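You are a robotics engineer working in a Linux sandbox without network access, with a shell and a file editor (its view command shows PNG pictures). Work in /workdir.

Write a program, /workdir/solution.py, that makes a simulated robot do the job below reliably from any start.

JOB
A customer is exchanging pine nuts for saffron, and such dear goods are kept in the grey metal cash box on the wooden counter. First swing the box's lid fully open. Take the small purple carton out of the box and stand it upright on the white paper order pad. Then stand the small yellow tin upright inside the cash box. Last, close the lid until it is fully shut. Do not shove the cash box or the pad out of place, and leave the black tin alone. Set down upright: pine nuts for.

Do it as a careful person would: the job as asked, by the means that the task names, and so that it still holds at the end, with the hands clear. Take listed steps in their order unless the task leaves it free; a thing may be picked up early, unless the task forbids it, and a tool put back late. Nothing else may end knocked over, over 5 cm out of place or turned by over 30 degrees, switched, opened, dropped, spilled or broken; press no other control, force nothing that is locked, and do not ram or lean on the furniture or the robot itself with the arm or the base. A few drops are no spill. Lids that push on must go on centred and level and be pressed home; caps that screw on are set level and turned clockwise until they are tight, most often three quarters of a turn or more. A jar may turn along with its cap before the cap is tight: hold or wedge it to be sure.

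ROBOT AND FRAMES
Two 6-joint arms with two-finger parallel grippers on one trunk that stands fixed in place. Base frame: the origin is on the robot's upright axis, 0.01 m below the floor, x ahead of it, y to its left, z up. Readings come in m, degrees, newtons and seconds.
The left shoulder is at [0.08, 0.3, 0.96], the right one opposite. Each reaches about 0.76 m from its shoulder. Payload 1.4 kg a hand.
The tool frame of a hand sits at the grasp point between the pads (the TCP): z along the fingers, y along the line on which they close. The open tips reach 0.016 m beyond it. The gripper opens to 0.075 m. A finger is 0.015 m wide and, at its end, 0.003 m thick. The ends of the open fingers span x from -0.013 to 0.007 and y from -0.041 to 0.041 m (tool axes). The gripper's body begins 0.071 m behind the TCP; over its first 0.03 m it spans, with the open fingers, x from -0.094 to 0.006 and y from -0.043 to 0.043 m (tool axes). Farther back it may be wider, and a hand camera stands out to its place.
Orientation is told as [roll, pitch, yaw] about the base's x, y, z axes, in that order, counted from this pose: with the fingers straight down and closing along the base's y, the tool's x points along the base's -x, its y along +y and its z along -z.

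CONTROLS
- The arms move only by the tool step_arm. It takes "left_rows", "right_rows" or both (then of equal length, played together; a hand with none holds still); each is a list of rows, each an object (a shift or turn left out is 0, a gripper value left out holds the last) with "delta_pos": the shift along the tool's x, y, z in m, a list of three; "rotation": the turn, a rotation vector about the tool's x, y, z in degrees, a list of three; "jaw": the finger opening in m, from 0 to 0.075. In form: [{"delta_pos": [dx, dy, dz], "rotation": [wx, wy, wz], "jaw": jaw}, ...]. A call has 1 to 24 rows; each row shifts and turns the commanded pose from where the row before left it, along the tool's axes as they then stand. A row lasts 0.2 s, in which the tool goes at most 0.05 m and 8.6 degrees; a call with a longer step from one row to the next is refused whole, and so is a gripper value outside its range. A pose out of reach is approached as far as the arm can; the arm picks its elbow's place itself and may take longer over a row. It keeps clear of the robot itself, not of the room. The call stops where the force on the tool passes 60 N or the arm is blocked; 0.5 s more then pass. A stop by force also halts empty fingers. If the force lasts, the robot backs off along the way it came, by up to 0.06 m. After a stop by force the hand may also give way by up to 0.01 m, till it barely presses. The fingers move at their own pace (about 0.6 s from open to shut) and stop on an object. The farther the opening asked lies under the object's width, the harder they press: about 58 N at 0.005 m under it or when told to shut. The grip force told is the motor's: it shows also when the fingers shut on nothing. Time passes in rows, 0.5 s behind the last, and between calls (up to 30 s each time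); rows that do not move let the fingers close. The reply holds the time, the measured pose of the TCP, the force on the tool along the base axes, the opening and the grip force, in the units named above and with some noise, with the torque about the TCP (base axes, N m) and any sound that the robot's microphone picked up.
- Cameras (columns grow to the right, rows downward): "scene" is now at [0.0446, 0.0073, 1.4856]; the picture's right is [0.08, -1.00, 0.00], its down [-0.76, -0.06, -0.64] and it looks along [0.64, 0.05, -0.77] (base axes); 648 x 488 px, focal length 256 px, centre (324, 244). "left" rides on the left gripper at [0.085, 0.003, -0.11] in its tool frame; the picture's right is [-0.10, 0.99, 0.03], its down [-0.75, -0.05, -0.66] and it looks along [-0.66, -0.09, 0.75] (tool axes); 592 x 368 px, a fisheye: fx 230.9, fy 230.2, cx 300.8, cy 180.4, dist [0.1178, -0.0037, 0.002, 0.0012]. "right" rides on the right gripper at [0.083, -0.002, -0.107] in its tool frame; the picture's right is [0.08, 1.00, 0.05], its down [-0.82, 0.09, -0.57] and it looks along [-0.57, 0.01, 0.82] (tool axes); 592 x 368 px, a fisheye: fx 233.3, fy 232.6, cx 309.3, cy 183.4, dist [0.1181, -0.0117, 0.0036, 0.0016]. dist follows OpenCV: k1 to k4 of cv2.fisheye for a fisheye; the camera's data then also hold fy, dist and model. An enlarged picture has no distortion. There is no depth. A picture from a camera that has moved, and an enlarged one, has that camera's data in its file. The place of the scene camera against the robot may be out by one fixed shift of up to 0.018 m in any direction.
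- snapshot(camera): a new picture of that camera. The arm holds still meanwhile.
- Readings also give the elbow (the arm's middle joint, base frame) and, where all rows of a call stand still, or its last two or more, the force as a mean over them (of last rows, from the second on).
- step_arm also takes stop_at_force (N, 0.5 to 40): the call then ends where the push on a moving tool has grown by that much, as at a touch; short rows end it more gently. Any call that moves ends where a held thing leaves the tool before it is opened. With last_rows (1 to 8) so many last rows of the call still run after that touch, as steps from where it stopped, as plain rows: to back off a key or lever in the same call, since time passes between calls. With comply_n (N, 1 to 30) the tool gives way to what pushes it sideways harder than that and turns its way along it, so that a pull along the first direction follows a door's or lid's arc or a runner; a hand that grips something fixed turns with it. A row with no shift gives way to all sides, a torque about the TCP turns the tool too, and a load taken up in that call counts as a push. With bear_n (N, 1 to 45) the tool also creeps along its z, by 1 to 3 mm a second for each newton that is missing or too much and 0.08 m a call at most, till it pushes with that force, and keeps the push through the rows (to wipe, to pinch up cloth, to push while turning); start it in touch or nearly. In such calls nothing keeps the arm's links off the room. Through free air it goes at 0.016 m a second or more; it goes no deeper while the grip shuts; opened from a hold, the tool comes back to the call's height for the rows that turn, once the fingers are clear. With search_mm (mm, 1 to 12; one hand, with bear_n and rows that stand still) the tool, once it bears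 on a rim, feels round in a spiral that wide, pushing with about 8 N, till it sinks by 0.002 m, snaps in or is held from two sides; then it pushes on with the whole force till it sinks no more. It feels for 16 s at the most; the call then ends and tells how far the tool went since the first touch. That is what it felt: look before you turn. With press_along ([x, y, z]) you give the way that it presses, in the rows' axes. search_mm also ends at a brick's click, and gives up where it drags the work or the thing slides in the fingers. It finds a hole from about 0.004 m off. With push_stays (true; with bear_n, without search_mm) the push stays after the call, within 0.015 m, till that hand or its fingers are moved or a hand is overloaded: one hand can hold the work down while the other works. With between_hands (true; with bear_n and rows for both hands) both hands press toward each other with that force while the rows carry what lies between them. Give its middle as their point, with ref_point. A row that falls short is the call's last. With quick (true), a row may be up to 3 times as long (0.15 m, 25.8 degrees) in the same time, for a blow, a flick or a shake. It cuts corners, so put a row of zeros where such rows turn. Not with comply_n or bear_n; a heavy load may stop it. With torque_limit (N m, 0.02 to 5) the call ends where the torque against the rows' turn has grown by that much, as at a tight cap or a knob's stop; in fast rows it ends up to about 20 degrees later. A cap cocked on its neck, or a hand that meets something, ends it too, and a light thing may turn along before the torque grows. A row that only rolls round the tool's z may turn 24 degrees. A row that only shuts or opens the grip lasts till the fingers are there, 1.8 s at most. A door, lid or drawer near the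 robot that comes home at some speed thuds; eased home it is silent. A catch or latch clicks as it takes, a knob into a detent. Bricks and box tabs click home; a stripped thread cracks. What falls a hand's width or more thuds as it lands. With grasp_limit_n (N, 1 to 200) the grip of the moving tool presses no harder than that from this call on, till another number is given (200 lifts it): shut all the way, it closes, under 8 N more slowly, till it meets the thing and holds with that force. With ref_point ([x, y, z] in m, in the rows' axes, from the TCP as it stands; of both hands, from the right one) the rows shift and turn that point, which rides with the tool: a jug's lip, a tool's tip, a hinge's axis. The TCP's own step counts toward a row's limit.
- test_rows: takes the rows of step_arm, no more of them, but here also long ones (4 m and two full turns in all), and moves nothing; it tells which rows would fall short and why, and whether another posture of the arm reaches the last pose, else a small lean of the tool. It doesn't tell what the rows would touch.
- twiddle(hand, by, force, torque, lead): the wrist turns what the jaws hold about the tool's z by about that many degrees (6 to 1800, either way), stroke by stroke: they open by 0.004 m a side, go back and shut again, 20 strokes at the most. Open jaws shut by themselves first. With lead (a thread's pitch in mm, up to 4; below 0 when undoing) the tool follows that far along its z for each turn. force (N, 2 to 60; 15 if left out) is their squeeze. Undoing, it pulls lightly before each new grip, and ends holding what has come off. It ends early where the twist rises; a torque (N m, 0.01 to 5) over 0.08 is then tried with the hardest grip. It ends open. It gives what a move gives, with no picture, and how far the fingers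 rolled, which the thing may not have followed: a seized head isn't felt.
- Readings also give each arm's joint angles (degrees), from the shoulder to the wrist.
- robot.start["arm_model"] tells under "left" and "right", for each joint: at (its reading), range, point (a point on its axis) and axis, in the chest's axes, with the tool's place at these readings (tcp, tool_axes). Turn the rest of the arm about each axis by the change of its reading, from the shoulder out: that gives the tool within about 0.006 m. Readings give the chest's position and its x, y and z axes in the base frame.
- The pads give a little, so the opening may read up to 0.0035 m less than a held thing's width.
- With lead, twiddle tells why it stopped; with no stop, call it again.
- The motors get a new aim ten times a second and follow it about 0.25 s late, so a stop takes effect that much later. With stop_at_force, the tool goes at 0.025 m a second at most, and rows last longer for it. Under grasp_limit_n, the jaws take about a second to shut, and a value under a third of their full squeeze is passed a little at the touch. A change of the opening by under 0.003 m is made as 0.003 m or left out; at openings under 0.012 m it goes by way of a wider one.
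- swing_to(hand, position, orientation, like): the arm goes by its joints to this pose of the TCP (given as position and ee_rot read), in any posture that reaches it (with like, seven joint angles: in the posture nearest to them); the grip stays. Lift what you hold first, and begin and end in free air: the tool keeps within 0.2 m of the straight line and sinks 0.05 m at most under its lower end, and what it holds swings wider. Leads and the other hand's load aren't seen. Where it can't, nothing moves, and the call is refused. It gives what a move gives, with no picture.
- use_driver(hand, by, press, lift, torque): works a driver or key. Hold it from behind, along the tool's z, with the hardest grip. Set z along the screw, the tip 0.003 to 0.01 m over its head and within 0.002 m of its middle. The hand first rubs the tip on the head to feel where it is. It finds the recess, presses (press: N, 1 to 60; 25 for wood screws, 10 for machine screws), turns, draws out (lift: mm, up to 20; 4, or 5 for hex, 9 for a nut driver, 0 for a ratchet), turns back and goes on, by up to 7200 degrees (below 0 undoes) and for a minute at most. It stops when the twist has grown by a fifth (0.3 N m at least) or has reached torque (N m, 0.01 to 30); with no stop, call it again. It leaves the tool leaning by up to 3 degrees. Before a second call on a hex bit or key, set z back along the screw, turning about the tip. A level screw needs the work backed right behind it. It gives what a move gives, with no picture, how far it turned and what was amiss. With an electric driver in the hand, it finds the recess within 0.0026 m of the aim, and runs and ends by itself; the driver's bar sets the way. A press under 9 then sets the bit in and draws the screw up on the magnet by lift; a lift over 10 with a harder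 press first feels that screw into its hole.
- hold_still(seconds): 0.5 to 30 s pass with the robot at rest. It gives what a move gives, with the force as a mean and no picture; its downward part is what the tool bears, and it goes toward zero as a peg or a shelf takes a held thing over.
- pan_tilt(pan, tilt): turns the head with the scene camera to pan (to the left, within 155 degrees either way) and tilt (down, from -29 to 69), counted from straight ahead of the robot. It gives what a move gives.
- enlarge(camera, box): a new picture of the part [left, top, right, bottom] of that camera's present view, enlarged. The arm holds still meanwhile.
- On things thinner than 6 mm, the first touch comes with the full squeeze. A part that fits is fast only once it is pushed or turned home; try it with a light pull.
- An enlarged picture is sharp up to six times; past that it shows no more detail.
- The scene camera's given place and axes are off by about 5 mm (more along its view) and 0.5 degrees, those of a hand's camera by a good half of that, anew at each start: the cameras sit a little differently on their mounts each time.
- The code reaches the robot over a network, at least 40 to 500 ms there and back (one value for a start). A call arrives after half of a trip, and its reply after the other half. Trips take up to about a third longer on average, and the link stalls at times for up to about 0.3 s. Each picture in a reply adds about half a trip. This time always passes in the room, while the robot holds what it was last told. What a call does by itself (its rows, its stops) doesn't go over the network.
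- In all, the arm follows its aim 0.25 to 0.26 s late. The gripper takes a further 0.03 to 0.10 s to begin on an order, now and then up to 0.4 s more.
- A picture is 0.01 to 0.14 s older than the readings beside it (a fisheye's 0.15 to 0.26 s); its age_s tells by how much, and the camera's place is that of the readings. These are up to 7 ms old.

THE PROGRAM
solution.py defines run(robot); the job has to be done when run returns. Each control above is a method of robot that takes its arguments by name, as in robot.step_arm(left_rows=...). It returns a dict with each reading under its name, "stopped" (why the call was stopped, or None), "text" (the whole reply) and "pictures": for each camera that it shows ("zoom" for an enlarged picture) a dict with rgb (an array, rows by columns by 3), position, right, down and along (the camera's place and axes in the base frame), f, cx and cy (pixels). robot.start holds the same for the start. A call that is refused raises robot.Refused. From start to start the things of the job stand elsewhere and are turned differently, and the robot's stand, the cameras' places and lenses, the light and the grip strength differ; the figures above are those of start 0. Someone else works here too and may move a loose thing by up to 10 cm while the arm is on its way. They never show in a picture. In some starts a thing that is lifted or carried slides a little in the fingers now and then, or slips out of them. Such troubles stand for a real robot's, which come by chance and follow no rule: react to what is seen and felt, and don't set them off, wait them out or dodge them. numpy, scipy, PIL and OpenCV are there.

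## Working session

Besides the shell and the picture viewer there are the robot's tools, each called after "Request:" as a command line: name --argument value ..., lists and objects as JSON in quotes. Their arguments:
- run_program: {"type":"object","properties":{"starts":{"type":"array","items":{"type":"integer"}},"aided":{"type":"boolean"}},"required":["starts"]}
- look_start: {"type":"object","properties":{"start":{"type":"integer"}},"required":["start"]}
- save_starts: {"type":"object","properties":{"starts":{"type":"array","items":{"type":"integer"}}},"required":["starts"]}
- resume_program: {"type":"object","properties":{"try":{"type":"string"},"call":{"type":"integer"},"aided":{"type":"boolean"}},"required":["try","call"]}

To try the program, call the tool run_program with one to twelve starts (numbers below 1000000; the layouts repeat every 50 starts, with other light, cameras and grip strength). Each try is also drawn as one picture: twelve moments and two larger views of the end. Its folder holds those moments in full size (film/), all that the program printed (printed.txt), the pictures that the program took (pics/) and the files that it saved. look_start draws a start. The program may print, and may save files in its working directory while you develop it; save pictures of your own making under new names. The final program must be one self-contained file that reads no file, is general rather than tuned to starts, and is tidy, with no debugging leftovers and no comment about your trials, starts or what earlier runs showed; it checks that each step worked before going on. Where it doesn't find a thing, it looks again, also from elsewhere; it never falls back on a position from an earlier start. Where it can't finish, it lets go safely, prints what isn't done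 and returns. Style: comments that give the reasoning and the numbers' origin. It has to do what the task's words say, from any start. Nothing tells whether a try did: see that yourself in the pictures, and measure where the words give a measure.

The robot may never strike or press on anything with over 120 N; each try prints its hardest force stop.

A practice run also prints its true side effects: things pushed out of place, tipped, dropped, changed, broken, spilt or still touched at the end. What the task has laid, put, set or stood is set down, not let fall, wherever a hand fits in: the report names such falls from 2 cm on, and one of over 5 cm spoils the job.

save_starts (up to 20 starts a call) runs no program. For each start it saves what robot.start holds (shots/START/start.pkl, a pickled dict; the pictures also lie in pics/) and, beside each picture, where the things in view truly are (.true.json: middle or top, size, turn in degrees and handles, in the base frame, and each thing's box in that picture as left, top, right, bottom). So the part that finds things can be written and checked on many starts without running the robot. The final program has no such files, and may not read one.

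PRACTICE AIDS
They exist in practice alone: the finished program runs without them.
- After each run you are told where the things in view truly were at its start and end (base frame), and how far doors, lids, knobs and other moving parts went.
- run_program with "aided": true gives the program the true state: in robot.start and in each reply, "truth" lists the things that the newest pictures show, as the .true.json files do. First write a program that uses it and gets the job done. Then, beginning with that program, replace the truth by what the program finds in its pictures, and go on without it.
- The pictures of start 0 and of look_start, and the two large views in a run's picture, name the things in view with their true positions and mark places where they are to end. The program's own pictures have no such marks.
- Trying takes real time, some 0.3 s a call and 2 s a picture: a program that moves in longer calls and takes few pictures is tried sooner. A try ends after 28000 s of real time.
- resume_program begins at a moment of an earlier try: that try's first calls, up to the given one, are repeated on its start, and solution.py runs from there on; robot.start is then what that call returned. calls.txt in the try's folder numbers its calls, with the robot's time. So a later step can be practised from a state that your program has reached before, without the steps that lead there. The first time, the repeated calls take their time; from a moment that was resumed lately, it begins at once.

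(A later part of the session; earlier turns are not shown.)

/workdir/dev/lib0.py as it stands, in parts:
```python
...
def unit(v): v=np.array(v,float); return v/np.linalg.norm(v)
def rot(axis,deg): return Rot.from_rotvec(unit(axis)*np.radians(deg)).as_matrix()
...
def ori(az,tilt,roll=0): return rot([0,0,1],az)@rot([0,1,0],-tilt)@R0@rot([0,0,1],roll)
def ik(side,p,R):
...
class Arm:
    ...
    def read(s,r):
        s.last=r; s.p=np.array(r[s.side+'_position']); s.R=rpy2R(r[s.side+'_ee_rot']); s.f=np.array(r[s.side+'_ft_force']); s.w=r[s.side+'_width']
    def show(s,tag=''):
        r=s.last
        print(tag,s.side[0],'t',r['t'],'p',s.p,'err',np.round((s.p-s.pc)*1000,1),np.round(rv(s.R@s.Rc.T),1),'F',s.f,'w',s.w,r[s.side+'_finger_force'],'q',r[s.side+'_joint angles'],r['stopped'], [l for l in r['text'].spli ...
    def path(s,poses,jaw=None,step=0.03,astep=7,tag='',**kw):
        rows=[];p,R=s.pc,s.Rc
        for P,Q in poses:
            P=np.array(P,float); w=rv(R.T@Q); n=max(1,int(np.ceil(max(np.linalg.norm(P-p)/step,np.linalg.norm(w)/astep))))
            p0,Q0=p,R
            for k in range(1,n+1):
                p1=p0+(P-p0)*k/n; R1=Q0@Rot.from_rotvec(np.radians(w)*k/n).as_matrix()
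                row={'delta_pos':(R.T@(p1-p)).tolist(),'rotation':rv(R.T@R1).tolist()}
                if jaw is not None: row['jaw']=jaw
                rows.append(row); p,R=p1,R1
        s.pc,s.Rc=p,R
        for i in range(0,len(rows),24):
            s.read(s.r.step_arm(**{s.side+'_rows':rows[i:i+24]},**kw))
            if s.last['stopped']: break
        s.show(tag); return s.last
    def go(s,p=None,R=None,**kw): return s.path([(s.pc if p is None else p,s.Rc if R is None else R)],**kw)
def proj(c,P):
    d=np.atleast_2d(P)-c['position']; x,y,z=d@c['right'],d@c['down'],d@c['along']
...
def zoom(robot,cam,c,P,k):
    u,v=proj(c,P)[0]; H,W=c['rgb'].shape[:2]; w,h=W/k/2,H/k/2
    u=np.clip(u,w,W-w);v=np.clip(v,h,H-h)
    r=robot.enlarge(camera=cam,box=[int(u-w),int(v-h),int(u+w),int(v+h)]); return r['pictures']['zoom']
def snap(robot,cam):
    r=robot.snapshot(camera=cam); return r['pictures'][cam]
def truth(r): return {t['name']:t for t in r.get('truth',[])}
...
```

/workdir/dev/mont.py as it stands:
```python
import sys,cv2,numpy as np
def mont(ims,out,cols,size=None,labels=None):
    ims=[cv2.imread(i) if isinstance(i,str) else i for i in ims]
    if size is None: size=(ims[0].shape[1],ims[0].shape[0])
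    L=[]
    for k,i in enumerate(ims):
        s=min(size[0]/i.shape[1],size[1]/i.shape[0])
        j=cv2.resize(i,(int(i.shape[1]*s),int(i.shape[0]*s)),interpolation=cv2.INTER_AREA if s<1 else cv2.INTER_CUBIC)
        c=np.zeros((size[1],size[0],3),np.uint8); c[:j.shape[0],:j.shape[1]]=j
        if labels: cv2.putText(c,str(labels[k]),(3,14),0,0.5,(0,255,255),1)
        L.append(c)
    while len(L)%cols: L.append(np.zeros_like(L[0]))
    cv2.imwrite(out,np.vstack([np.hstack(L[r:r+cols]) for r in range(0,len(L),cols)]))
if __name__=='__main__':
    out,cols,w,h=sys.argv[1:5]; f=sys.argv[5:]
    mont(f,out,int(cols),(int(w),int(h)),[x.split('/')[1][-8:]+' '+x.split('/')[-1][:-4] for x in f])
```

```bash
cd /workdir && cat >> dev/lib0.py <<'E'
def margin(side,p,R):
    q=ik(side,p,R)
    if q is None: return -99
    return min(q[2]-13.75-10,175-q[2],88-abs(q[3]),88-abs(q[4]),118-abs(q[5]),q[1]+88)
E
cat > dev/lay.py <<'E'
import sys; sys.path.insert(0,'/workdir/dev')
from lib0 import *
import json
Z=np.array([0,0,1.])
def layout(s):
    T={}
    for c in ['left','right','scene']:
        for t in json.load(open(f'/workdir/shots/{s}/pics/000_{c}.true.json'))['things']: T[t['name']]=t
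    lid=T['cash box lid']; H=np.array(lid['pivot']); u=H-lid['handles'][0]; u[2]=0; D=np.linalg.norm(u); u=unit(u)
    return dict(T=T,H=H,u=u,v=np.cross(Z,u),k=D/0.176,az=np.degrees(np.arctan2(u[1],u[0])),zt=T['order pad']['foot_top_z'][0],pad=np.array(T['order pad']['centre']),tin=np.array(T['pine nut tin']['centre']),pep=np.array(T['pepper tin']['centre']))
E
cat > dev/t3.py <<'E'
from lay import *
for s in range(50):
    l=layout(s);H,u,v,k,az=l['H'],l['u'],l['v'],l['k'],l['az']
    g=H-0.085*k*u+0.03*v+Z*(0.032*k+0.0195)
    f=lambda side,g,a:[t for t in range(0,90,5) if margin(side,g,ori(a,t))>3][:1]
    c=H-0.107*k*u; c[2]=l['zt']+0.055
    def rad(side,p):
        d=p-[0.06,0.3 if side=='left' else -0.3,0]; return np.degrees(np.arctan2(d[1],d[0]))
    pad=l['pad']+[0,0,0.055]; tin=l['tin']+[0,0,0.015]
    print(s,round(az),'handle side L',f('left',g,az-90),'| cart side L',f('left',c,az-90),'R',f('right',c,az+90),'| front L',f('left',c,az),'R',f('right',c,az),'| radial L',f('left',c,rad('left',c)),round(rad('left',c)-az),'R',f('right',c,rad('right',c)),round(rad('right',c)-az),'| pad L',f('left',pad,rad('left',pad)),'R',f('right',pad,rad('right',pad)),'| tin L',f('left',tin,rad('left',tin)),'R',f('right',tin,rad('right',tin)))
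E
python3 dev/t3.py
```

```text
0 -8 handle side L [] | cart side L [35] R [40] | front L [20] R [45] | radial L [20] -20 R [35] 48 | pad L [70] R [40] | tin L [45] R [15]
1 6 handle side L [45] | cart side L [30] R [50] | front L [25] R [35] | radial L [20] -35 R [35] 32 | pad L [] R [35] | tin L [45] R [0]
2 -13 handle side L [] | cart side L [] R [80] | front L [30] R [] | radial L [30] -1 R [65] 55 | pad L [60] R [30] | tin L [25] R [0]
3 1 handle side L [40] | cart side L [15] R [50] | front L [10] R [50] | radial L [10] -24 R [40] 44 | pad L [65] R [30] | tin L [30] R [0]
4 0 handle side L [] | cart side L [] R [] | front L [40] R [] | radial L [40] -13 R [80] 39 | pad L [65] R [50] | tin L [40] R [15]
5 14 handle side L [15] | cart side L [5] R [40] | front L [5] R [30] | radial L [5] -44 R [25] 32 | pad L [60] R [30] | tin L [30] R [0]
6 21 handle side L [30] | cart side L [20] R [] | front L [25] R [30] | radial L [20] -52 R [30] 18 | pad L [70] R [20] | tin L [45] R [0]
7 5 handle side L [65] | cart side L [50] R [70] | front L [40] R [45] | radial L [35] -33 R [40] 28 | pad L [85] R [35] | tin L [80] R [10]
8 9 handle side L [50] | cart side L [35] R [65] | front L [30] R [40] | radial L [25] -38 R [35] 28 | pad L [80] R [20] | tin L [55] R [5]
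9 -12 handle side L [] | cart side L [80] R [45] | front L [40] R [45] | radial L [35] -20 R [35] 42 | pad L [] R [30] | tin L [30] R [0]
10 -10 handle side L [] | cart side L [70] R [45] | front L [25] R [50] | radial L [25] -18 R [35] 47 | pad L [70] R [20] | tin L [35] R [0]
11 -6 handle side L [] | cart side L [] R [] | front L [30] R [] | radial L [30] -6 R [70] 48 | pad L [] R [45] | tin L [45] R [35]
12 -9 handle side L [85] | cart side L [70] R [45] | front L [40] R [40] | radial L [35] -24 R [35] 39 | pad L [] R [15] | tin L [50] R [0]
13 17 handle side L [40] | cart side L [30] R [85] | front L [25] R [45] | radial L [25] -41 R [45] 22 | pad L [80] R [25] | tin L [45] R [0]
14 5 handle side L [60] | cart side L [50] R [55] | front L [45] R [30] | radial L [35] -40 R [30] 24 | pad L [] R [35] | tin L [65] R [5]
15 -1 handle side L [45] | cart side L [10] R [50] | front L [10] R [50] | radial L [10] -22 R [40] 46 | pad L [70] R [30] | tin L [30] R [5]
16 -7 handle side L [80] | cart side L [60] R [40] | front L [35] R [35] | radial L [35] -27 R [30] 38 | pad L [] R [35] | tin L [50] R [5]
17 0 handle side L [85] | cart side L [65] R [75] | front L [35] R [55] | radial L [35] -23 R [50] 36 | pad L [] R [40] | tin L [65] R [15]
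18 0 handle side L [85] | cart side L [60] R [70] | front L [30] R [60] | radial L [30] -23 R [50] 37 | pad L [] R [40] | tin L [30] R [0]
19 14 handle side L [45] | cart side L [35] R [85] | front L [25] R [55] | radial L [25] -35 R [50] 26 | pad L [55] R [25] | tin L [5] R [20]
20 2 handle side L [75] | cart side L [55] R [65] | front L [40] R [45] | radial L [35] -31 R [40] 31 | pad L [] R [35] | tin L [50] R [0]
21 1 handle side L [] | cart side L [65] R [75] | front L [30] R [60] | radial L [30] -22 R [50] 37 | pad L [75] R [45] | tin L [15] R [20]
22 11 handle side L [50] | cart side L [35] R [80] | front L [30] R [50] | radial L [25] -34 R [45] 27 | pad L [] R [40] | tin L [25] R [5]
23 -4 handle side L [75] | cart side L [60] R [45] | front L [40] R [30] | radial L [35] -31 R [30] 33 | pad L [] R [25] | tin L [30] R [0]
24 -1 handle side L [60] | cart side L [35] R [50] | front L [25] R [45] | radial L [20] -25 R [40] 41 | pad L [] R [30] | tin L [40] R [15]
25 6 handle side L [55] | cart side L [45] R [65] | front L [35] R [40] | radial L [30] -36 R [35] 28 | pad L [75] R [20] | tin L [50] R [0]
26 -2 handle side L [] | cart side L [] R [75] | front L [25] R [70] | radial L [25] -14 R [55] 44 | pad L [] R [55] | tin L [35] R [5]
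27 4 handle side L [55] | cart side L [45] R [30] | front L [50] R [15] | radial L [35] -46 R [15] 22 | pad L [] R [25] | tin L [35] R [0]
28 6 handle side L [55] | cart side L [45] R [65] | front L [35] R [40] | radial L [30] -35 R [35] 29 | pad L [75] R [25] | tin L [30] R [5]
29 8 handle side L [] | cart side L [80] R [] | front L [50] R [70] | radial L [45] -28 R [65] 26 | pad L [] R [50] | tin L [25] R [30]
30 -21 handle side L [] | cart side L [] R [50] | front L [20] R [85] | radial L [20] 1 R [50] 63 | pad L [70] R [50] | tin L [30] R [10]
31 -13 handle side L [] | cart side L [] R [60] | front L [30] R [70] | radial L [30] -10 R [50] 51 | pad L [] R [45] | tin L [50] R [10]
32 -18 handle side L [] | cart side L [] R [45] | front L [35] R [55] | radial L [35] -11 R [40] 50 | pad L [] R [25] | tin L [35] R [0]
33 21 handle side L [40] | cart side L [35] R [] | front L [40] R [40] | radial L [30] -49 R [40] 14 | pad L [60] R [20] | tin L [25] R [0]
34 8 handle side L [50] | cart side L [40] R [50] | front L [35] R [30] | radial L [30] -42 R [30] 25 | pad L [85] R [35] | tin L [65] R [5]
35 -2 handle side L [45] | cart side L [25] R [40] | front L [20] R [35] | radial L [20] -28 R [30] 40 | pad L [70] R [10] | tin L [30] R [0]
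36 -2 handle side L [] | cart side L [50] R [65] | front L [25] R [60] | radial L [25] -20 R [50] 42 | pad L [70] R [30] | tin L [20] R [0]
37 9 handle side L [30] | cart side L [20] R [45] | front L [15] R [35] | radial L [15] -39 R [30] 32 | pad L [65] R [10] | tin L [45] R [10]
38 15 handle side L [40] | cart side L [30] R [60] | front L [35] R [25] | radial L [25] -49 R [25] 19 | pad L [75] R [15] | tin L [25] R [0]
39 7 handle side L [45] | cart side L [35] R [50] | front L [30] R [30] | radial L [25] -40 R [30] 27 | pad L [] R [30] | tin L [35] R [0]
40 -13 handle side L [] | cart side L [] R [45] | front L [20] R [50] | radial L [20] -15 R [35] 52 | pad L [65] R [30] | tin L [40] R [0]
41 -14 handle side L [] | cart side L [45] R [30] | front L [25] R [30] | radial L [25] -21 R [25] 50 | pad L [80] R [35] | tin L [45] R [0]
42 3 handle side L [65] | cart side L [35] R [70] | front L [20] R [60] | radial L [20] -24 R [50] 38 | pad L [85] R [35] | tin L [40] R [25]
43 6 handle side L [75] | cart side L [70] R [] | front L [60] R [40] | radial L [50] -39 R [40] 19 | pad L [] R [35] | tin L [75] R [15]
44 -6 handle side L [] | cart side L [] R [] | front L [40] R [] | radial L [40] -6 R [80] 46 | pad L [75] R [55] | tin L [15] R [35]
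45 -20 handle side L [] | cart side L [] R [40] | front L [30] R [50] | radial L [30] -12 R [35] 53 | pad L [80] R [25] | tin L [30] R [0]
46 -3 handle side L [] | cart side L [70] R [65] | front L [35] R [55] | radial L [30] -21 R [45] 39 | pad L [] R [50] | tin L [50] R [30]
47 -23 handle side L [] | cart side L [] R [60] | front L [25] R [] | radial L [25] 4 R [55] 62 | pad L [45] R [25] | tin L [5] R [20]
48 -1 handle side L [50] | cart side L [35] R [40] | front L [25] R [35] | radial L [25] -30 R [30] 37 | pad L [85] R [25] | tin L [40] R [0]
49 12 handle side L [45] | cart side L [35] R [70] | front L [35] R [35] | radial L [30] -43 R [35] 22 | pad L [80] R [30] | tin L [45] R [0]
```

```bash
cd /workdir && cat > dev/p2.py <<'E'
def run(robot):
    L,R=Arm(robot,'left'),Arm(robot,'right'); out=[]
    T=truth(robot.start); lid=T['cash box lid']
    H=np.array(lid['pivot']); u=np.array(lid['pivot'])-lid['handles'][0]; u[2]=0; D=np.linalg.norm(u); u=unit(u); v=np.cross([0,0,1],u); Z=np.array([0,0,1.]); k=D/0.176
    az=np.degrees(np.arctan2(u[1],u[0]))
    def st():
        t=truth(L.last); print('   lid',t.get('cash box lid',{}).get('now'),t.get('cash box lid',{}).get('pivot'))
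    L.go([0.38,0.3,1.1],ori(0,30))
    robot.pan_tilt(pan=5,tilt=45); c=snap(robot,'scene')
    def pic():
        out.append(('hand',L.last,zoom(robot,'scene',c,H-0.07*u+0.05*Z,3.2)))
        out.append(('own',L.last,snap(robot,'left')))
    g=H-0.085*k*u+0.02*v+Z*(0.032*k+0.0185)
    for t in range(20,80,5):
        Q=ori(az-90,t)
        if all(margin('left',H+rot(v,a)@(g-H),rot(v,a*0.2)@Q)>0 for a in (0,15,30)) and margin('left',g+0.04*Z,Q)>0: break
    print(t,ik('left',g,Q))
    L.go(g+0.04*Z,Q,jaw=0.04); pic()
    L.go(g+0.015*Z); off=L.pc-L.p
    L.go(g+off,step=0.005); pic()
    L.go(jaw=0,grasp_limit_n=25); st(); pic()
    g=L.pc.copy()
    for a0,a1 in((0,5),(5,10),(10,20),(20,30),(30,35)):
        L.path([(H+rot(v,a)@(g-H),rot(v,a*0.2)@Q) for a in np.linspace(a0,a1,5)[1:]]); st()
    pic()
    L.go(jaw=0.03); st()
    L.go(L.pc+0.03*Z+0.05*v); st()
    L.read(robot.hold_still(seconds=3)); st(); pic()
    pickle.dump(out,open('out.pkl','wb'))
E
cat dev/lib0.py dev/p2.py > solution.py
```

```text
(no output)
```

Request:
run_program --starts '[5,6]' --aided true

```text
start 5: the program ran to its end; ended at 29 s after 25 calls; force stops 0; side effects: none; picture: runs/009_start5/film.png
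truly, at the start (base frame, m): cash box lid middle [0.453, 0.084, 0.968], turned to -0.0 degrees (shut 0.0, open 105.0); saffron carton middle [0.435, 0.08, 0.926], turned 104.0 degrees; order pad middle [0.583, -0.133, 0.895], turned 142.0 degrees; pine nut tin middle [0.368, -0.167, 0.922], turned 52.0 degrees; pepper tin middle [0.363, -0.312, 0.922], turned 44.0 degrees; cash box middle [0.455, 0.085, 0.918], turned -76.0 degrees; cash register total key middle [0.644, -0.451, 1.06], slid to -0.0 (shut 0.0, open 0.004); cash register drawer release key middle [0.632, -0.348, 1.06], slid to -0.0 (shut 0.0, open 0.004); cash register void key middle [0.626, -0.296, 1.06], slid to -0.0 (shut 0.0, open 0.004); cash register drawer middle [0.652, -0.444, 0.926], slid to 0.0 (shut 0.0, open 0.24)
truly, at the end (base frame, m): cash box lid middle [0.473, 0.098, 0.968], turned to -0.0 degrees (shut 0.0, open 105.0); order pad middle [0.583, -0.133, 0.895], turned 142.0 degrees; pine nut tin middle [0.368, -0.167, 0.922], turned 52.0 degrees; cash box middle [0.475, 0.098, 0.918], turned -78.0 degrees; pepper tin middle [0.363, -0.312, 0.922], turned 44.0 degrees; cash register total key middle [0.644, -0.451, 1.06], slid to -0.0 (shut 0.0, open 0.004); cash register drawer release key middle [0.632, -0.348, 1.06], slid to -0.0 (shut 0.0, open 0.004); cash register void key middle [0.626, -0.296, 1.06], slid to -0.0 (shut 0.0, open 0.004); cash register drawer middle [0.652, -0.444, 0.926], slid to 0.0 (shut 0.0, open 0.24)
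truly, parts that move: cash box lid turns from 0 (shut) to 105 (open) degrees: -0 at the start, -0 to 0.1 on the way, -0 at the end; cash register total key slides from 0 (shut) to 4 (open) mm: -0 at the start, -0 to -0 on the way, -0 at the end; cash register drawer release key slides from 0 (shut) to 4 (open) mm: -0 at the start, -0 to -0 on the way, -0 at the end; cash register void key slides from 0 (shut) to 4 (open) mm: -0 at the start, -0 to -0 on the way, -0 at the end; cash register drawer slides from 0 (shut) to 240 (open) mm: 0 at the start, 0 to 0 on the way, 0 at the end; cash register bag key slides from 0 (shut) to 4 (open) mm: -0 at the start, -0 to -0 on the way, -0 at the end
 l t 1.6 p [0.3796 0.3021 1.0966] err [-0.4  2.1 -3.4] [0.3 1.3 0.3] F [-3.2 -0.2 -5.3] w 0.0749 0.0 q [-0.2, -1.5, 0.0, 80.8, 72.0, 90.3, 0.0] None []
40 [-18.31149591  20.74611214  80.15261701  55.15950139 -33.05354574
  50.85204256]
 l t 6.3 p [0.4529 0.1074 1.038 ] err [0.2 2.8 1.9] [ 0.1 -0.4  0.8] F [-9.2  1.6 -6.3] w 0.0401 0.1 q [18.1, 21.3, 0.0, 69.9, 64.2, 57.4, -50.3] None []
 l t 8.0 p [0.4541 0.1067 1.0117] err [1.4 2.1 0.6] [0.3 0.2 0.7] F [ 5.4 -0.4  3.8] w 0.0401 0.1 q [18.1, 21.3, 0.0, 75.8, 59.0, 57.4, -50.4] None []
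 l t 9.5 p [0.4534 0.1055 0.9917] err [ 2.2  2.9 -3.8] [0.4 0.5 0.5] F [1.4 1.7 0.3] w 0.0401 0.1 q [18.3, 21.2, 0.0, 80.4, 54.8, 57.4, -50.3] None []
 l t 12.3 p [0.4494 0.1034 0.9921] err [-1.8  0.8 -3.4] [0.  1.5 0.4] F [ 0.2  0.2 -0.8] w 0.0077 41.9 q [18.5, 21.1, 0.0, 80.4, 55.5, 56.7, -50.0] None []
   lid -0.0 [0.539, 0.105, 0.946]
 l t 14.5 p [0.4505 0.105  0.9922] err [ -5.2   1.3 -10.6] [0.6 1.9 0.7] F [-7.   1.  -5.4] w 0.0077 41.1 q [18.2, 22.5, 0.0, 78.1, 57.8, 56.7, -49.9] None []
   lid 0.0 [0.539, 0.105, 0.946]
 l t 16.0 p [0.4521 0.1061 0.9926] err [ -8.8   1.2 -17.1] [1.9 3.4 0.6] F [-11.5   0.6  -8.1] w 0.0077 41.8 q [18.0, 25.5, 0.0, 73.0, 62.7, 56.7, -50.3] None []
   lid 0.0 [0.54, 0.105, 0.946]
 l t 17.5 p [0.4615 0.113  0.9938] err [-11.2   5.2 -28.1] [ 3.6  4.6 -0.3] F [ -9.6   0.  -10.2] w 0.0077 40.2 q [16.8, 31.8, 0.0, 62.7, 71.5, 56.5, -52.7] None []
   lid 0.1 [0.549, 0.11, 0.946]
 l t 19.6 p [0.4861 0.1111 1.0276] err [-0.4 -0.  -4.2] [ 0.9  0.3 -0. ] F [-0.4  0.5 -0.1] w 0.0 40.1 q [15.3, 38.1, 0.0, 45.6, 79.5, 53.8, -53.3] stopped in row 4 (left hand): the held thing left the tool; the commanded pose is now the measured one ['stopped in row 4 (left hand): the held thing left the tool; the commanded pose is now the measured one']
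   lid -0.0 [0.56, 0.116, 0.946]
 l t 21.3 p [0.4919 0.1123 1.0337] err [-2.  -0.6 -2.1] [ 1.3 -0.2  0.1] F [-8.1 -0.2 -3.6] w 0.0 40.0 q [15.0, 42.4, 0.0, 36.6, 84.8, 53.8, -53.5] None []
   lid -0.0 [0.56, 0.116, 0.946]
 l t 23.9 p [0.4914 0.1111 1.034 ] err [-2.5 -1.8 -1.8] [ 1.3 -0.2 -0.1] F [-0.5  0.7  0.2] w 0.03 0.0 q [15.1, 42.3, 0.0, 36.5, 84.9, 53.8, -53.5] None []
   lid -0.0 [0.56, 0.116, 0.946]
 l t 24.9 p [0.4884 0.1276 1.0373] err [  6.3 -33.9 -28.5] [1.2 0.7 0.1] F [ 0.8 -0.9 -0.7] w 0.03 0.0 q [13.1, 42.3, 0.0, 35.7, 88.0, 53.0, -55.7] None []
   lid -0.0 [0.56, 0.116, 0.946]
   lid -0.0 [0.56, 0.116, 0.946]

start 6: the program ran to its end; ended at 25 s after 25 calls; force stops 0; side effects: none; picture: runs/009_start6/film.png
truly, at the start (base frame, m): cash box lid middle [0.505, 0.047, 0.983], turned to -0.0 degrees (shut 0.0, open 105.0); saffron carton middle [0.489, 0.04, 0.942], turned 111.0 degrees; order pad middle [0.561, -0.221, 0.912], turned 72.0 degrees; pine nut tin middle [0.398, -0.216, 0.937], turned 122.0 degrees; pepper tin middle [0.39, -0.327, 0.937], turned 130.0 degrees; cash box middle [0.507, 0.047, 0.934], turned -69.0 degrees; cash register drawer release key middle [0.611, -0.417, 1.077], slid to -0.0 (shut 0.0, open 0.004); cash register void key middle [0.608, -0.365, 1.077], slid to -0.0 (shut 0.0, open 0.004); cash register total key middle [0.617, -0.521, 1.077], slid to -0.0 (shut 0.0, open 0.004); cash register drawer middle [0.625, -0.515, 0.943], slid to 0.0 (shut 0.0, open 0.24); cash register juice key middle [0.661, -0.414, 1.077], slid to -0.0 (shut 0.0, open 0.004); cash register chestnuts key middle [0.664, -0.466, 1.077], slid to -0.0 (shut 0.0, open 0.004); cash register bag key middle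 [0.658, -0.362, 1.077], slid to -0.0 (shut 0.0, open 0.004); cash register parsley key middle [0.667, -0.518, 1.077], slid to -0.0 (shut 0.0, open 0.004)
truly, at the end (base frame, m): cash box lid middle [0.528, 0.063, 0.983], turned to -0.0 degrees (shut 0.0, open 105.0); saffron carton middle [0.512, 0.057, 0.942], turned 110.0 degrees; order pad middle [0.561, -0.221, 0.912], turned 72.0 degrees; pine nut tin middle [0.398, -0.216, 0.937], turned 122.0 degrees; cash box middle [0.53, 0.064, 0.934], turned -70.0 degrees; pepper tin middle [0.39, -0.327, 0.937], turned 130.0 degrees; cash register drawer release key middle [0.611, -0.417, 1.077], slid to -0.0 (shut 0.0, open 0.004); cash register void key middle [0.608, -0.365, 1.077], slid to -0.0 (shut 0.0, open 0.004); cash register total key middle [0.617, -0.521, 1.077], slid to -0.0 (shut 0.0, open 0.004); cash register drawer middle [0.625, -0.515, 0.943], slid to 0.0 (shut 0.0, open 0.24); cash register juice key middle [0.661, -0.414, 1.077], slid to -0.0 (shut 0.0, open 0.004); cash register chestnuts key middle [0.664, -0.466, 1.077], slid to -0.0 (shut 0.0, open 0.004); cash register bag key middle [0.658, -0.362, 1.077], slid to -0.0 (shut 0.0, open 0.004); cash register parsley key middle [0.667, -0.518, 1.077], slid to -0.0 (shut 0.0, open 0.004)
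truly, parts that move: cash box lid turns from 0 (shut) to 105 (open) degrees: -0 at the start, -0 to 0.1 on the way, -0 at the end; cash register drawer release key slides from 0 (shut) to 4 (open) mm: -0 at the start, -0 to -0 on the way, -0 at the end; cash register void key slides from 0 (shut) to 4 (open) mm: -0 at the start, -0 to -0 on the way, -0 at the end; cash register total key slides from 0 (shut) to 4 (open) mm: -0 at the start, -0 to -0 on the way, -0 at the end; cash register drawer slides from 0 (shut) to 240 (open) mm: 0 at the start, 0 to 0 on the way, 0 at the end; cash register juice key slides from 0 (shut) to 4 (open) mm: -0 at the start, -0 to -0 on the way, -0 at the end; cash register chestnuts key slides from 0 (shut) to 4 (open) mm: -0 at the start, -0 to -0 on the way, -0 at the end; cash register bag key slides from 0 (shut) to 4 (open) mm: -0 at the start, -0 to -0 on the way, -0 at the end
 l t 1.6 p [0.3777 0.3012 1.0953] err [-2.3  1.2 -4.7] [0.1 1.4 0. ] F [-3.5  0.6 -3.7] w 0.0749 0.1 q [-0.2, -1.9, 0.0, 81.4, 71.9, 90.0, -0.2] None []
50 [-19.04319432  25.63271048  75.24677255  41.76062597 -36.03078816
  37.61342157]
 l t 5.7 p [0.5019 0.0711 1.0542] err [-0.7  4.4  3. ] [-0.2 -0.2  0.9] F [-8.9  1.2 -5.1] w 0.04 0.1 q [18.6, 26.0, 0.0, 65.0, 51.0, 54.1, -37.1] None []
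 l t 6.9 p [0.504  0.0699 1.029 ] err [1.4 3.2 2.8] [-0.   0.3  0.9] F [5.  0.  3.3] w 0.04 0.1 q [18.7, 26.0, 0.0, 70.7, 45.9, 54.2, -37.0] None []
 l t 8.3 p [0.5035 0.0648 1.0093] err [2.3 1.3 0.8] [-0.1 -0.2  0.4] F [ 3.8 -0.9  2.6] w 0.04 0.0 q [19.3, 25.6, 0.0, 75.9, 40.5, 54.2, -37.0] None []
 l t 11.1 p [0.5002 0.063  1.009 ] err [-1.  -0.5  0.5] [-0.7  0.6 -0.2] F [ 1.5 -0.8  0.6] w 0.0075 33.0 q [19.3, 25.6, 0.0, 76.1, 40.9, 53.4, -36.9] None []
   lid -0.0 [0.587, 0.077, 0.962]
 l t 12.8 p [0.5011 0.0641 1.009 ] err [-4.2 -1.  -6.6] [0.1 1.1 0.2] F [-6.5  0.2 -5.3] w 0.0075 32.9 q [19.2, 26.8, 0.0, 73.7, 43.3, 53.4, -36.5] None []
   lid -0.0 [0.587, 0.077, 0.962]
 l t 14.3 p [0.502  0.0644 1.0094] err [ -7.9  -2.5 -13. ] [1.  2.1 0.2] F [-7.2 -0.3 -6.3] w 0.0075 33.0 q [19.1, 28.8, 0.0, 69.8, 47.2, 53.3, -36.6] None []
   lid 0.0 [0.587, 0.077, 0.962]
 l t 15.7 p [0.5067 0.0688 1.0113] err [-14.1  -2.2 -23.1] [ 2.2  4.3 -0.5] F [-9.9  0.1 -9.3] w 0.0075 32.6 q [18.0, 34.7, 0.0, 59.0, 57.1, 51.6, -37.9] None []
   lid 0.1 [0.59, 0.079, 0.962]
 l t 17.1 p [0.5182 0.0759 1.0139] err [-15.2   0.1 -30.4] [ 3.2  5.8 -0.6] F [-11.3   0.9  -9.5] w 0.0075 32.3 q [16.5, 42.5, 0.0, 44.5, 67.7, 50.4, -39.1] None []
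   lid 0.1 [0.6, 0.086, 0.961]
 l t 18.6 p [0.5294 0.0818 1.0143] err [-10.9   3.4 -34. ] [3.9 5.8 0.1] F [ -8.8   1.1 -10.4] w 0.0075 31.8 q [15.5, 48.5, 0.0, 33.5, 73.9, 50.4, -39.4] None []
   lid 0.1 [0.611, 0.094, 0.961]
 l t 20.0 p [0.5382 0.0788 1.0376] err [ -2.1   0.4 -10.7] [ 1.1  1.1 -0.1] F [ 2.1 -1.2 -0.3] w 0.0294 0.1 q [15.2, 46.4, 0.0, 33.5, 70.6, 48.9, -39.2] None []
   lid -0.0 [0.609, 0.093, 0.962]
 l t 21.0 p [0.5241 0.1253 1.0721] err [ 1.5  0.2 -6.2] [0.4 0.7 0.4] F [-6.2  0.3 -4.5] w 0.0294 0.1 q [9.8, 43.6, 0.0, 29.8, 80.3, 46.1, -44.7] None []
   lid -0.0 [0.609, 0.093, 0.962]
   lid -0.0 [0.609, 0.093, 0.962]
```

```bash
cd /workdir && cat runs/009_start6/calls.txt | tr '\n' ';'; cat > dev/v.py <<'E'
import sys; sys.path.insert(0,'dev')
from mont import *
import pickle
o=pickle.load(open(f'runs/{sys.argv[1]}/out.pkl','rb'))
def g(i):
    im=(255*(o[i][2]['rgb'][:,:,::-1]/255.)**0.75).astype(np.uint8)
    return im[::-1,::-1].copy() if o[i][0].startswith('own') else im
I=[int(a) for a in sys.argv[3:]] or range(len(o))
cols=int(sys.argv[2]); w=min(592,1600//cols)
mont([g(i) for i in I],'pics/m.png',cols,(w,int(w*0.68)),list(I))
E
python3 dev/v.py 009_start6 3 2 4 6 3 5 7
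```

```text
1 1.6 s step_arm;2 2.7 s pan_tilt;3 2.8 s snapshot;4 5.7 s step_arm;5 5.8 s enlarge;6 6.0 s snapshot;7 6.9 s step_arm;8 8.3 s step_arm;9 8.4 s enlarge;10 8.6 s snapshot;11 11.1 s step_arm;12 11.2 s enlarge;13 11.4 s snapshot;14 12.8 s step_arm;15 14.3 s step_arm;16 15.7 s step_arm;17 17.1 s step_arm;18 18.6 s step_arm;19 18.7 s enlarge;20 18.9 s snapshot;21 20.0 s step_arm;22 21.0 s step_arm;23 24.6 s hold_still;24 24.7 s enlarge;25 24.9 s snapshot;
```

View /workdir/pics/m.png

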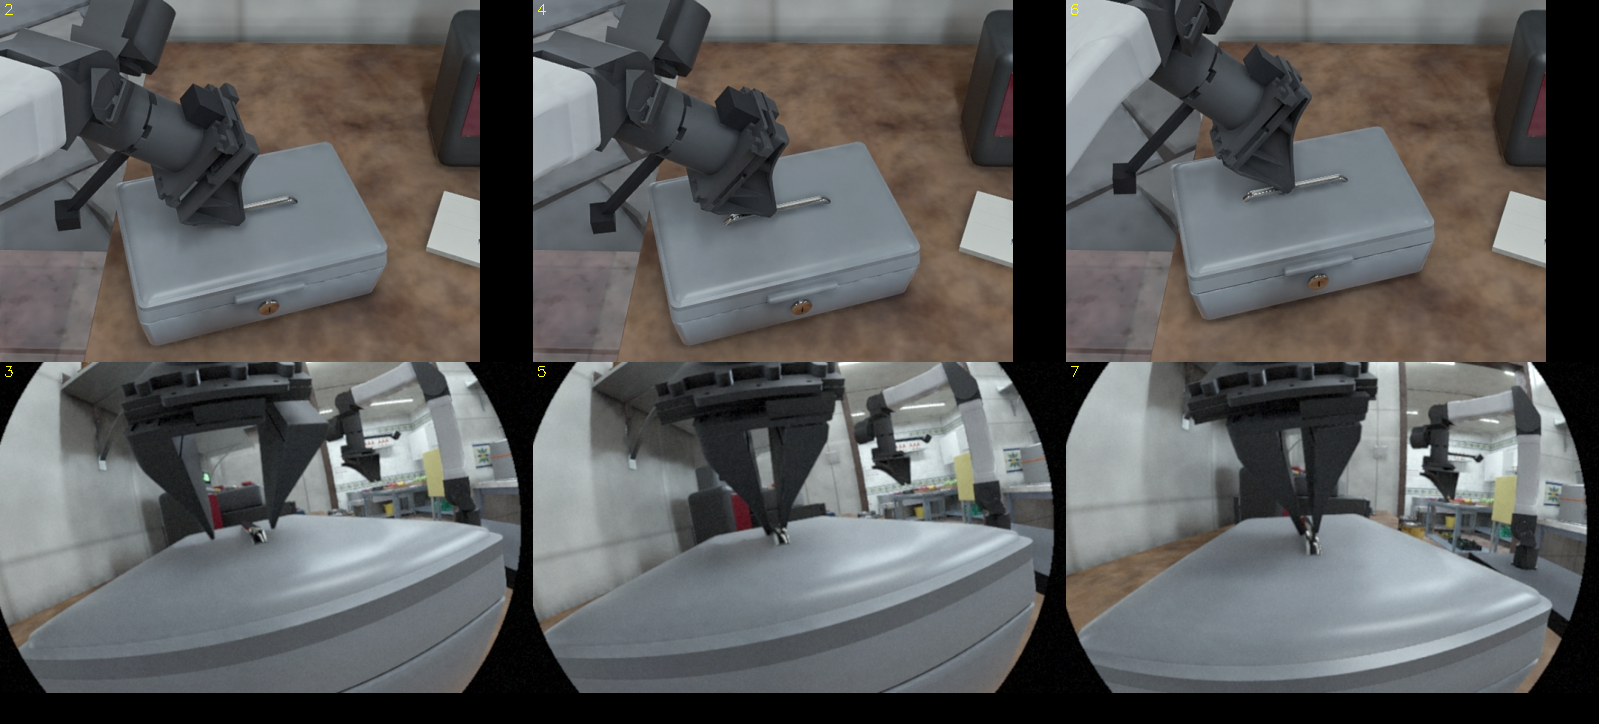

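```bash
cd /workdir && cat > dev/p3.py <<'E'
def run(robot):
    L=Arm(robot,'left'); out=[]; Z=np.array([0,0,1.])
    c=snap(robot,'scene')
    def st():
        t=truth(L.last); print('   lid',t.get('cash box lid',{}).get('now'),t.get('cash box lid',{}).get('pivot'),t.get('cash box',{}).get('tilt'),t.get('cash box',{}).get('centre'),L.last['left_wrist_torque'])
    L.go(jaw=0.03); L.go(L.pc-0.008*Z,step=0.003); L.go(jaw=0,grasp_limit_n=200); L.go(jaw=0)
    for i in range(9):
        L.path([(L.pc+0.01*Z,L.Rc)]*4,step=0.004); st()
        if L.last['stopped']: break
    out.append(('hand',L.last,zoom(robot,'scene',c,L.p,3.2)))
    pickle.dump(out,open('out.pkl','wb'))
E
cat dev/lib0.py dev/p3.py > solution.py
```

```text
(no output)
```

Request:
resume_program --try "runs/009_start6" --call 13 --aided true

```text
start 6: the program ran to its end; ended at 32 s after 15 calls; force stops 0; side effects: cash box lid is still touched; picture: runs/010_start6/film.png
truly, at the start (base frame, m): cash box lid middle [0.505, 0.047, 0.983], turned to -0.0 degrees (shut 0.0, open 105.0); saffron carton middle [0.489, 0.04, 0.942], turned 111.0 degrees; order pad middle [0.561, -0.221, 0.912], turned 72.0 degrees; pine nut tin middle [0.398, -0.216, 0.937], turned 122.0 degrees; pepper tin middle [0.39, -0.327, 0.937], turned 130.0 degrees; cash box middle [0.507, 0.047, 0.934], turned -69.0 degrees; cash register drawer release key middle [0.611, -0.417, 1.077], slid to -0.0 (shut 0.0, open 0.004); cash register void key middle [0.608, -0.365, 1.077], slid to -0.0 (shut 0.0, open 0.004); cash register total key middle [0.617, -0.521, 1.077], slid to -0.0 (shut 0.0, open 0.004); cash register drawer middle [0.625, -0.515, 0.943], slid to 0.0 (shut 0.0, open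 0.24); cash register juice key middle [0.661, -0.414, 1.077], slid to -0.0 (shut 0.0, open 0.004); cash register chestnuts key middle [0.664, -0.466, 1.077], slid to -0.0 (shut 0.0, open 0.004); cash register bag key middle [0.658, -0.362, 1.077], slid to -0.0 (shut 0.0, open 0.004); cash register parsley key middle [0.667, -0.518, 1.077], slid to -0.0 (shut 0.0, open 0.004)
truly, at the end (base frame, m): cash box lid middle [0.494, 0.063, 1.019], turned to 0.1 degrees (shut 0.0, open 105.0); saffron carton middle [0.476, 0.058, 0.978], turned 111.0 degrees; order pad middle [0.561, -0.221, 0.912], turned 72.0 degrees; pine nut tin middle [0.398, -0.216, 0.937], turned 122.0 degrees; cash box middle [0.494, 0.066, 0.97], turned -69.0 degrees; pepper tin middle [0.39, -0.327, 0.937], turned 130.0 degrees; cash register drawer release key middle [0.611, -0.417, 1.077], slid to -0.0 (shut 0.0, open 0.004); cash register void key middle [0.608, -0.365, 1.077], slid to -0.0 (shut 0.0, open 0.004); cash register total key middle [0.617, -0.521, 1.077], slid to -0.0 (shut 0.0, open 0.004); cash register drawer middle [0.625, -0.515, 0.943], slid to 0.0 (shut 0.0, open 0.24); cash register juice key middle [0.661, -0.414, 1.077], slid to -0.0 (shut 0.0, open 0.004); cash register chestnuts key middle [0.664, -0.466, 1.077], slid to -0.0 (shut 0.0, open 0.004); cash register bag key middle [0.658, -0.362, 1.077], slid to -0.0 (shut 0.0, open 0.004); cash register parsley key middle [0.667, -0.518, 1.077], slid to -0.0 (shut 0.0, open 0.004)
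truly, parts that move: cash box lid turns from 0 (shut) to 105 (open) degrees: -0 at the start, -0 to 0.1 on the way, 0.1 at the end; cash register drawer release key slides from 0 (shut) to 4 (open) mm: -0 at the start, -0 to -0 on the way, -0 at the end; cash register void key slides from 0 (shut) to 4 (open) mm: -0 at the start, -0 to -0 on the way, -0 at the end; cash register total key slides from 0 (shut) to 4 (open) mm: -0 at the start, -0 to -0 on the way, -0 at the end; cash register drawer slides from 0 (shut) to 240 (open) mm: 0 at the start, 0 to 0 on the way, 0 at the end; cash register juice key slides from 0 (shut) to 4 (open) mm: -0 at the start, -0 to -0 on the way, -0 at the end; cash register chestnuts key slides from 0 (shut) to 4 (open) mm: -0 at the start, -0 to -0 on the way, -0 at the end; cash register bag key slides from 0 (shut) to 4 (open) mm: -0 at the start, -0 to -0 on the way, -0 at the end
0, 76.7, 38.6, 53.6, -36.9] None []
 l t 14.9 p [0.5014 0.0599 1.0084] err [ 1.3 -3.   7.4] [-0.9 -0.5 -0.1] F [ 4.1 -1.8  3.9] w 0.0075 58.8 q [19.4, 25.5, 0.0, 76.9, 39.1, 52.8, -36.5] None []
 l t 15.7 p [0.5015 0.06   1.0083] err [ 1.4 -2.9  7.3] [-0.9 -0.5 -0.1] F [ 4.4 -0.7  3.7] w 0.0075 59.0 q [19.4, 25.5, 0.0, 76.9, 39.1, 52.8, -36.5] None []
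 l t 17.5 p [0.5015 0.0603 1.0087] err [ 1.4 -2.6 -2.3] [-0.5 -0.4  0. ] F [-5.   0.1 -4.5] w 0.0075 59.1 q [19.5, 25.5, 0.0, 76.6, 39.6, 53.2, -36.4] None []
   lid -0.0 [0.587, 0.077, 0.962] 0 [0.508, 0.048, 0.934] [-0.13, 0.0, 0.2]
 l t 19.3 p [0.5009 0.0626 1.0093] err [  0.8  -0.3 -11.7] [0.7 0.6 0.5] F [-4.8 -0.3 -6. ] w 0.0073 59.0 q [19.6, 26.4, 0.0, 74.3, 42.5, 54.2, -36.6] None []
   lid 0.0 [0.586, 0.079, 0.962] 0 [0.507, 0.05, 0.934] [-0.18, -0.19, 0.16]
 l t 21.1 p [0.4994 0.0645 1.01  ] err [ -0.7   1.6 -21. ] [1.9 1.9 0.8] F [-4.9  0.3 -7.9] w 0.0073 58.6 q [19.6, 27.2, 0.0, 72.1, 45.6, 54.9, -36.7] None []
   lid 0.0 [0.584, 0.082, 0.962] 0 [0.505, 0.052, 0.934] [-0.14, -0.14, 0.11]
 l t 23.0 p [0.4948 0.0683 1.0109] err [ -5.3   5.4 -30.1] [3.3 3.8 0.9] F [ -6.8   1.1 -10.8] w 0.0073 58.6 q [19.6, 27.9, 0.0, 69.8, 49.5, 55.6, -36.9] None []
   lid 0.1 [0.579, 0.086, 0.962] 0 [0.5, 0.057, 0.935] [-0.28, -0.15, 0.04]
 l t 24.8 p [0.4928 0.071  1.0144] err [ -7.3   8.1 -36.6] [4.4 4.9 0.9] F [ -6.7   0.9 -11.2] w 0.0073 59.1 q [19.6, 29.0, 0.0, 66.6, 53.4, 56.1, -37.5] None []
   lid 0.1 [0.576, 0.089, 0.964] 2 [0.496, 0.061, 0.938] [-0.16, -0.14, -0.07]
 l t 26.6 p [0.4904 0.0728 1.0186] err [ -9.7   9.9 -42.4] [5.2 6.4 1.1] F [ -7.2   1.2 -12.1] w 0.0073 59.5 q [19.6, 30.2, 0.0, 63.1, 57.4, 56.5, -37.5] None []
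   lid 0.1 [0.572, 0.092, 0.967] 3 [0.492, 0.064, 0.941] [-0.08, -0.07, -0.03]
 l t 28.5 p [0.4895 0.0744 1.0276] err [-10.6  11.5 -43.4] [5.8 6.7 1.3] F [ -7.1   1.4 -11.7] w 0.0073 58.7 q [19.6, 30.8, 0.0, 59.8, 60.4, 56.9, -37.5] None []
   lid 0.1 [0.571, 0.095, 0.976] 4 [0.491, 0.066, 0.95] [-0.02, -0.07, -0.1]
 l t 30.3 p [0.4912 0.0741 1.0375] err [ -8.9  11.2 -43.5] [5.8 6.6 1.3] F [ -7.    2.  -11.6] w 0.0073 59.1 q [19.6, 32.0, 0.0, 55.6, 63.5, 57.0, -37.5] None []
   lid 0.1 [0.573, 0.094, 0.986] 4 [0.493, 0.066, 0.96] [0.02, -0.05, -0.07]
 l t 32.1 p [0.4924 0.074  1.0469] err [ -7.7  11.1 -44.1] [5.9 6.7 1.3] F [ -6.6   2.  -13.4] w 0.0073 59.2 q [19.6, 33.5, 0.0, 50.9, 66.8, 57.0, -37.5] None []
   lid 0.1 [0.574, 0.094, 0.995] 4 [0.494, 0.066, 0.97] [-0.03, -0.08, -0.06]
```

```bash
cd /workdir && cat >> dev/lib0.py <<'E'
Z=np.array([0,0,1.])
RESUME=None
class Wrap:
    def __init__(s,robot):
        s.robot=robot; s.start=robot.start; s.Refused=robot.Refused; s.n=RESUME['n'] if RESUME else 0; s.arms=[]; s.states={}; s.out=[]
    def __getattr__(s,name):
        def f(**kw):
            r=getattr(s.robot,name)(**kw); s.n+=1
            s.states[s.n]=dict(n=s.n,**{a.side:(a.pc.tolist(),a.Rc.tolist()) for a in s.arms}); return r
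        return f
def run(robot):
    w=Wrap(robot); L,R=Arm(w,'left'),Arm(w,'right'); w.arms=[L,R]
    if RESUME:
        for a in w.arms: a.pc,a.Rc=map(np.array,RESUME[a.side])
    try: main(w,L,R,w.out)
    finally:
        pickle.dump(w.out,open('out.pkl','wb')); pickle.dump(w.states,open('states.pkl','wb')); print('calls',w.n)
def st(A):
    t=truth(A.last); print('   #',A.r.n,'lid',t.get('cash box lid',{}).get('now'),'box tilt',t.get('cash box',{}).get('tilt'),t.get('cash box',{}).get('centre'),t.get('cash box',{}).get('yaw'))
def boxframe(T):
    lid=T['cash box lid']; H=np.array(lid['pivot']); u=H-lid['handles'][0]; u[2]=0; D=np.linalg.norm(u); u=unit(u)
    return H,u,np.cross(Z,u),D/0.176,np.degrees(np.arctan2(u[1],u[0]))
E
python3 - <<'E'
s=open('/workdir/dev/lib0.py').read()
s=s.replace("""            if s.last['stopped']: break
""","""            if s.last['stopped']:
                if 'commanded pose is now' in s.last['stopped']: s.pc,s.Rc=s.p.copy(),s.R.copy()
                break
""").replace("'q',r[s.side+'_joint angles'],r['stopped'], ","")
open('/workdir/dev/lib0.py','w').write(s)
E
cat > dev/mk.py <<'E'
import sys,pickle
s=open('dev/lib0.py').read()
if len(sys.argv)>2: s+='\nRESUME='+repr(pickle.load(open(f'runs/{sys.argv[2]}/states.pkl','rb'))[int(sys.argv[3])])+'\n'
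open('solution.py','w').write(s+open(sys.argv[1]).read())
E
cat > dev/p4.py <<'E'
def main(robot,L,R,out):
    T=truth(robot.start); H,u,v,k,az=boxframe(T)
    R.go(R.pc+[-0.02,0,0.2],ori(0,20))
    L.go([0.38,0.3,1.1],ori(0,30))
    robot.pan_tilt(pan=5,tilt=50); c=snap(robot,'scene')
    gap=H-0.167*k*u-0.004*Z
    def pic():
        out.append(('hand',L.last,zoom(robot,'scene',c,gap,6)))
        h=snap(robot,'left'); out.append(('own',L.last,h)); out.append(('ownz',L.last,zoom(robot,'left',h,gap,4)))
    def at(P,Q): return P-0.016*Q[:,2]
    Q=ori(az-80,45); p=gap+0.1*v-0.025*u+0.06*Z; print(ik('left',p,Q)); L.go(p,Q); pic()
    Q=ori(az-15,72,90); p=at(gap-0.05*u+0.06*Z+0.05*v,Q); print(ik('left',p,Q)); L.go(p,Q,jaw=0)
    L.go(at(gap-0.025*u+0.05*v,Q)); pic()
    L.go(at(gap-0.025*u,Q)); pic(); print(robot.n)
    L.go(p)
    Q=ori(az-22,72,0); L.go(p,Q)
    Q=ori(az-22,75,-90); p=at(gap-0.05*u+0.06*Z,Q); print(ik('left',p,Q)); L.go(p,Q)
    L.go(at(gap-0.025*u+0.03*v,Q)); pic()
    L.go(at(gap-0.02*u,Q)); pic(); st(L)
E
python3 dev/mk.py dev/p4.py
```

```text
(no output)
```

Request:
run_program --starts '[0]' --aided true

```text
start 0: the program ran to its end; ended at 24 s after 28 calls; force stops 0; side effects: none; picture: runs/011_start0/film.png
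truly, at the start (base frame, m): cash box lid middle [0.509, 0.063, 0.988], turned to -0.0 degrees (shut 0.0, open 105.0); saffron carton middle [0.491, 0.065, 0.944], turned 82.0 degrees; order pad middle [0.626, -0.152, 0.914], turned 174.0 degrees; pine nut tin middle [0.506, -0.137, 0.939], turned -167.0 degrees; pepper tin middle [0.435, -0.318, 0.939], turned 79.0 degrees; cash box middle [0.511, 0.063, 0.937], turned -98.0 degrees; cash register void key middle [0.656, -0.343, 1.078], slid to -0.0 (shut 0.0, open 0.004); cash register drawer release key middle [0.662, -0.395, 1.078], slid to -0.0 (shut 0.0, open 0.004); cash register drawer middle [0.683, -0.491, 0.944], slid to 0.0 (shut 0.0, open 0.24); cash register bag key middle [0.706, -0.337, 1.078], slid to -0.0 (shut 0.0, open 0.004)
truly, at the end (base frame, m): cash box lid middle [0.509, 0.063, 0.988], turned to -0.0 degrees (shut 0.0, open 105.0); saffron carton middle [0.491, 0.065, 0.944], turned 82.0 degrees; order pad middle [0.626, -0.152, 0.914], turned 174.0 degrees; pine nut tin middle [0.506, -0.137, 0.939], turned -167.0 degrees; cash box middle [0.511, 0.063, 0.937], turned -98.0 degrees; pepper tin middle [0.435, -0.318, 0.939], turned 79.0 degrees; cash register void key middle [0.656, -0.343, 1.078], slid to -0.0 (shut 0.0, open 0.004); cash register drawer release key middle [0.662, -0.395, 1.078], slid to -0.0 (shut 0.0, open 0.004); cash register bag key middle [0.706, -0.337, 1.078], slid to -0.0 (shut 0.0, open 0.004); cash register juice key middle [0.712, -0.388, 1.078], slid to -0.0 (shut 0.0, open 0.004); cash register total key middle [0.675, -0.498, 1.078], slid to -0.0 (shut 0.0, open 0.004)
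truly, parts that move: cash box lid turns from 0 (shut) to 105 (open) degrees: -0 at the start, -0 to -0 on the way, -0 at the end; cash register void key slides from 0 (shut) to 4 (open) mm: -0 at the start, -0 to -0 on the way, -0 at the end; cash register drawer release key slides from 0 (shut) to 4 (open) mm: -0 at the start, -0 to -0 on the way, -0 at the end; cash register drawer slides from 0 (shut) to 240 (open) mm: 0 at the start, 0 to 0 on the way, 0 at the end; cash register bag key slides from 0 (shut) to 4 (open) mm: -0 at the start, -0 to -0 on the way, -0 at the end; cash register juice key slides from 0 (shut) to 4 (open) mm: -0 at the start, -0 to -0 on the way, -0 at the end; cash register total key slides from 0 (shut) to 4 (open) mm: -0 at the start, -0 to -0 on the way, -0 at the end
 r t 2.0 p [ 0.2889 -0.3009  1.0816] err [ 1.9  1.8 -2.7] [-0.1  0.3 -0.1] F [ 0.  -1.1 -3.3] w 0.075 0.1 []
 l t 4.2 p [0.3795 0.2998 1.0959] err [-0.5 -0.2 -4.1] [0.  0.6 0. ] F [ 0.   0.5 -2.7] w 0.075 0.1 []
[ -5.93859464  17.73944444  78.81460424  75.75382752 -44.47735778
  79.08850613]
 l t 8.5 p [0.4192 0.1783 1.0209] err [-2.2  2.  -0.1] [ 0.2 -0.1  0.5] F [-6.1 -0.3 -3.2] w 0.075 0.1 []
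[-42.87716445 -25.69393805 151.92136736 -17.1867778   18.69992552
  83.68590774]
 l t 11.7 p [0.3772 0.1359 1.0302] err [ 1.7 -0.4  4.3] [-0.4 -0.   0.1] F [ 1.5 -0.9  3.8] w 0.0 44.1 []
 l t 12.8 p [0.4006 0.1318 0.9706] err [ 0.3 -1.   4.7] [-0.3 -0.1  0.3] F [-0.5 -1.3  2.8] w 0.0 44.4 []
 l t 14.1 p [0.3912 0.0861 0.9654] err [-2.   2.8 -0.5] [ 0.3  0.2 -0. ] F [-2.8  5.   0.9] w 0.0 44.3 []
17
 l t 15.5 p [0.3752 0.1357 1.0205] err [-0.3 -0.6 -5.4] [0.3 0.4 0.2] F [-0.1 -1.6 -3.7] w 0.0 44.7 []
 l t 18.6 p [0.3763 0.1371 1.0227] err [ 0.8  0.8 -3.2] [ 0.8  0.4 -0. ] F [ 0.  -1.2 -0.3] w 0.0 44.3 []
[-25.71716827 -22.70045829 153.87535877 -26.13142175  -4.3067992
 -88.84373978]
 l t 21.8 p [0.3716 0.0892 1.0294] err [2.6 0.6 4.3] [ 0.2 -0.1 -0. ] F [0.3 2.2 1.6] w 0.0 45.0 []
 l t 23.0 p [0.3981 0.1142 0.9704] err [ 0.  -0.5  5.3] [-0.   0.   0.3] F [-2.  -1.3  3.6] w 0.0 44.1 []
 l t 24.2 p [0.3964 0.0865 0.9633] err [-2.3  2.2 -1.8] [0.5 0.7 0.1] F [-2.9  2.4  2.1] w 0.0 44.6 []
   # 28 lid -0.0 box tilt 0 [0.511, 0.063, 0.937] -98.0
calls 28
```

```bash
cd /workdir; python3 dev/v.py 011_start0 3 1 2 5 6 7 8 12 13 14
```

```text
(no output)
```

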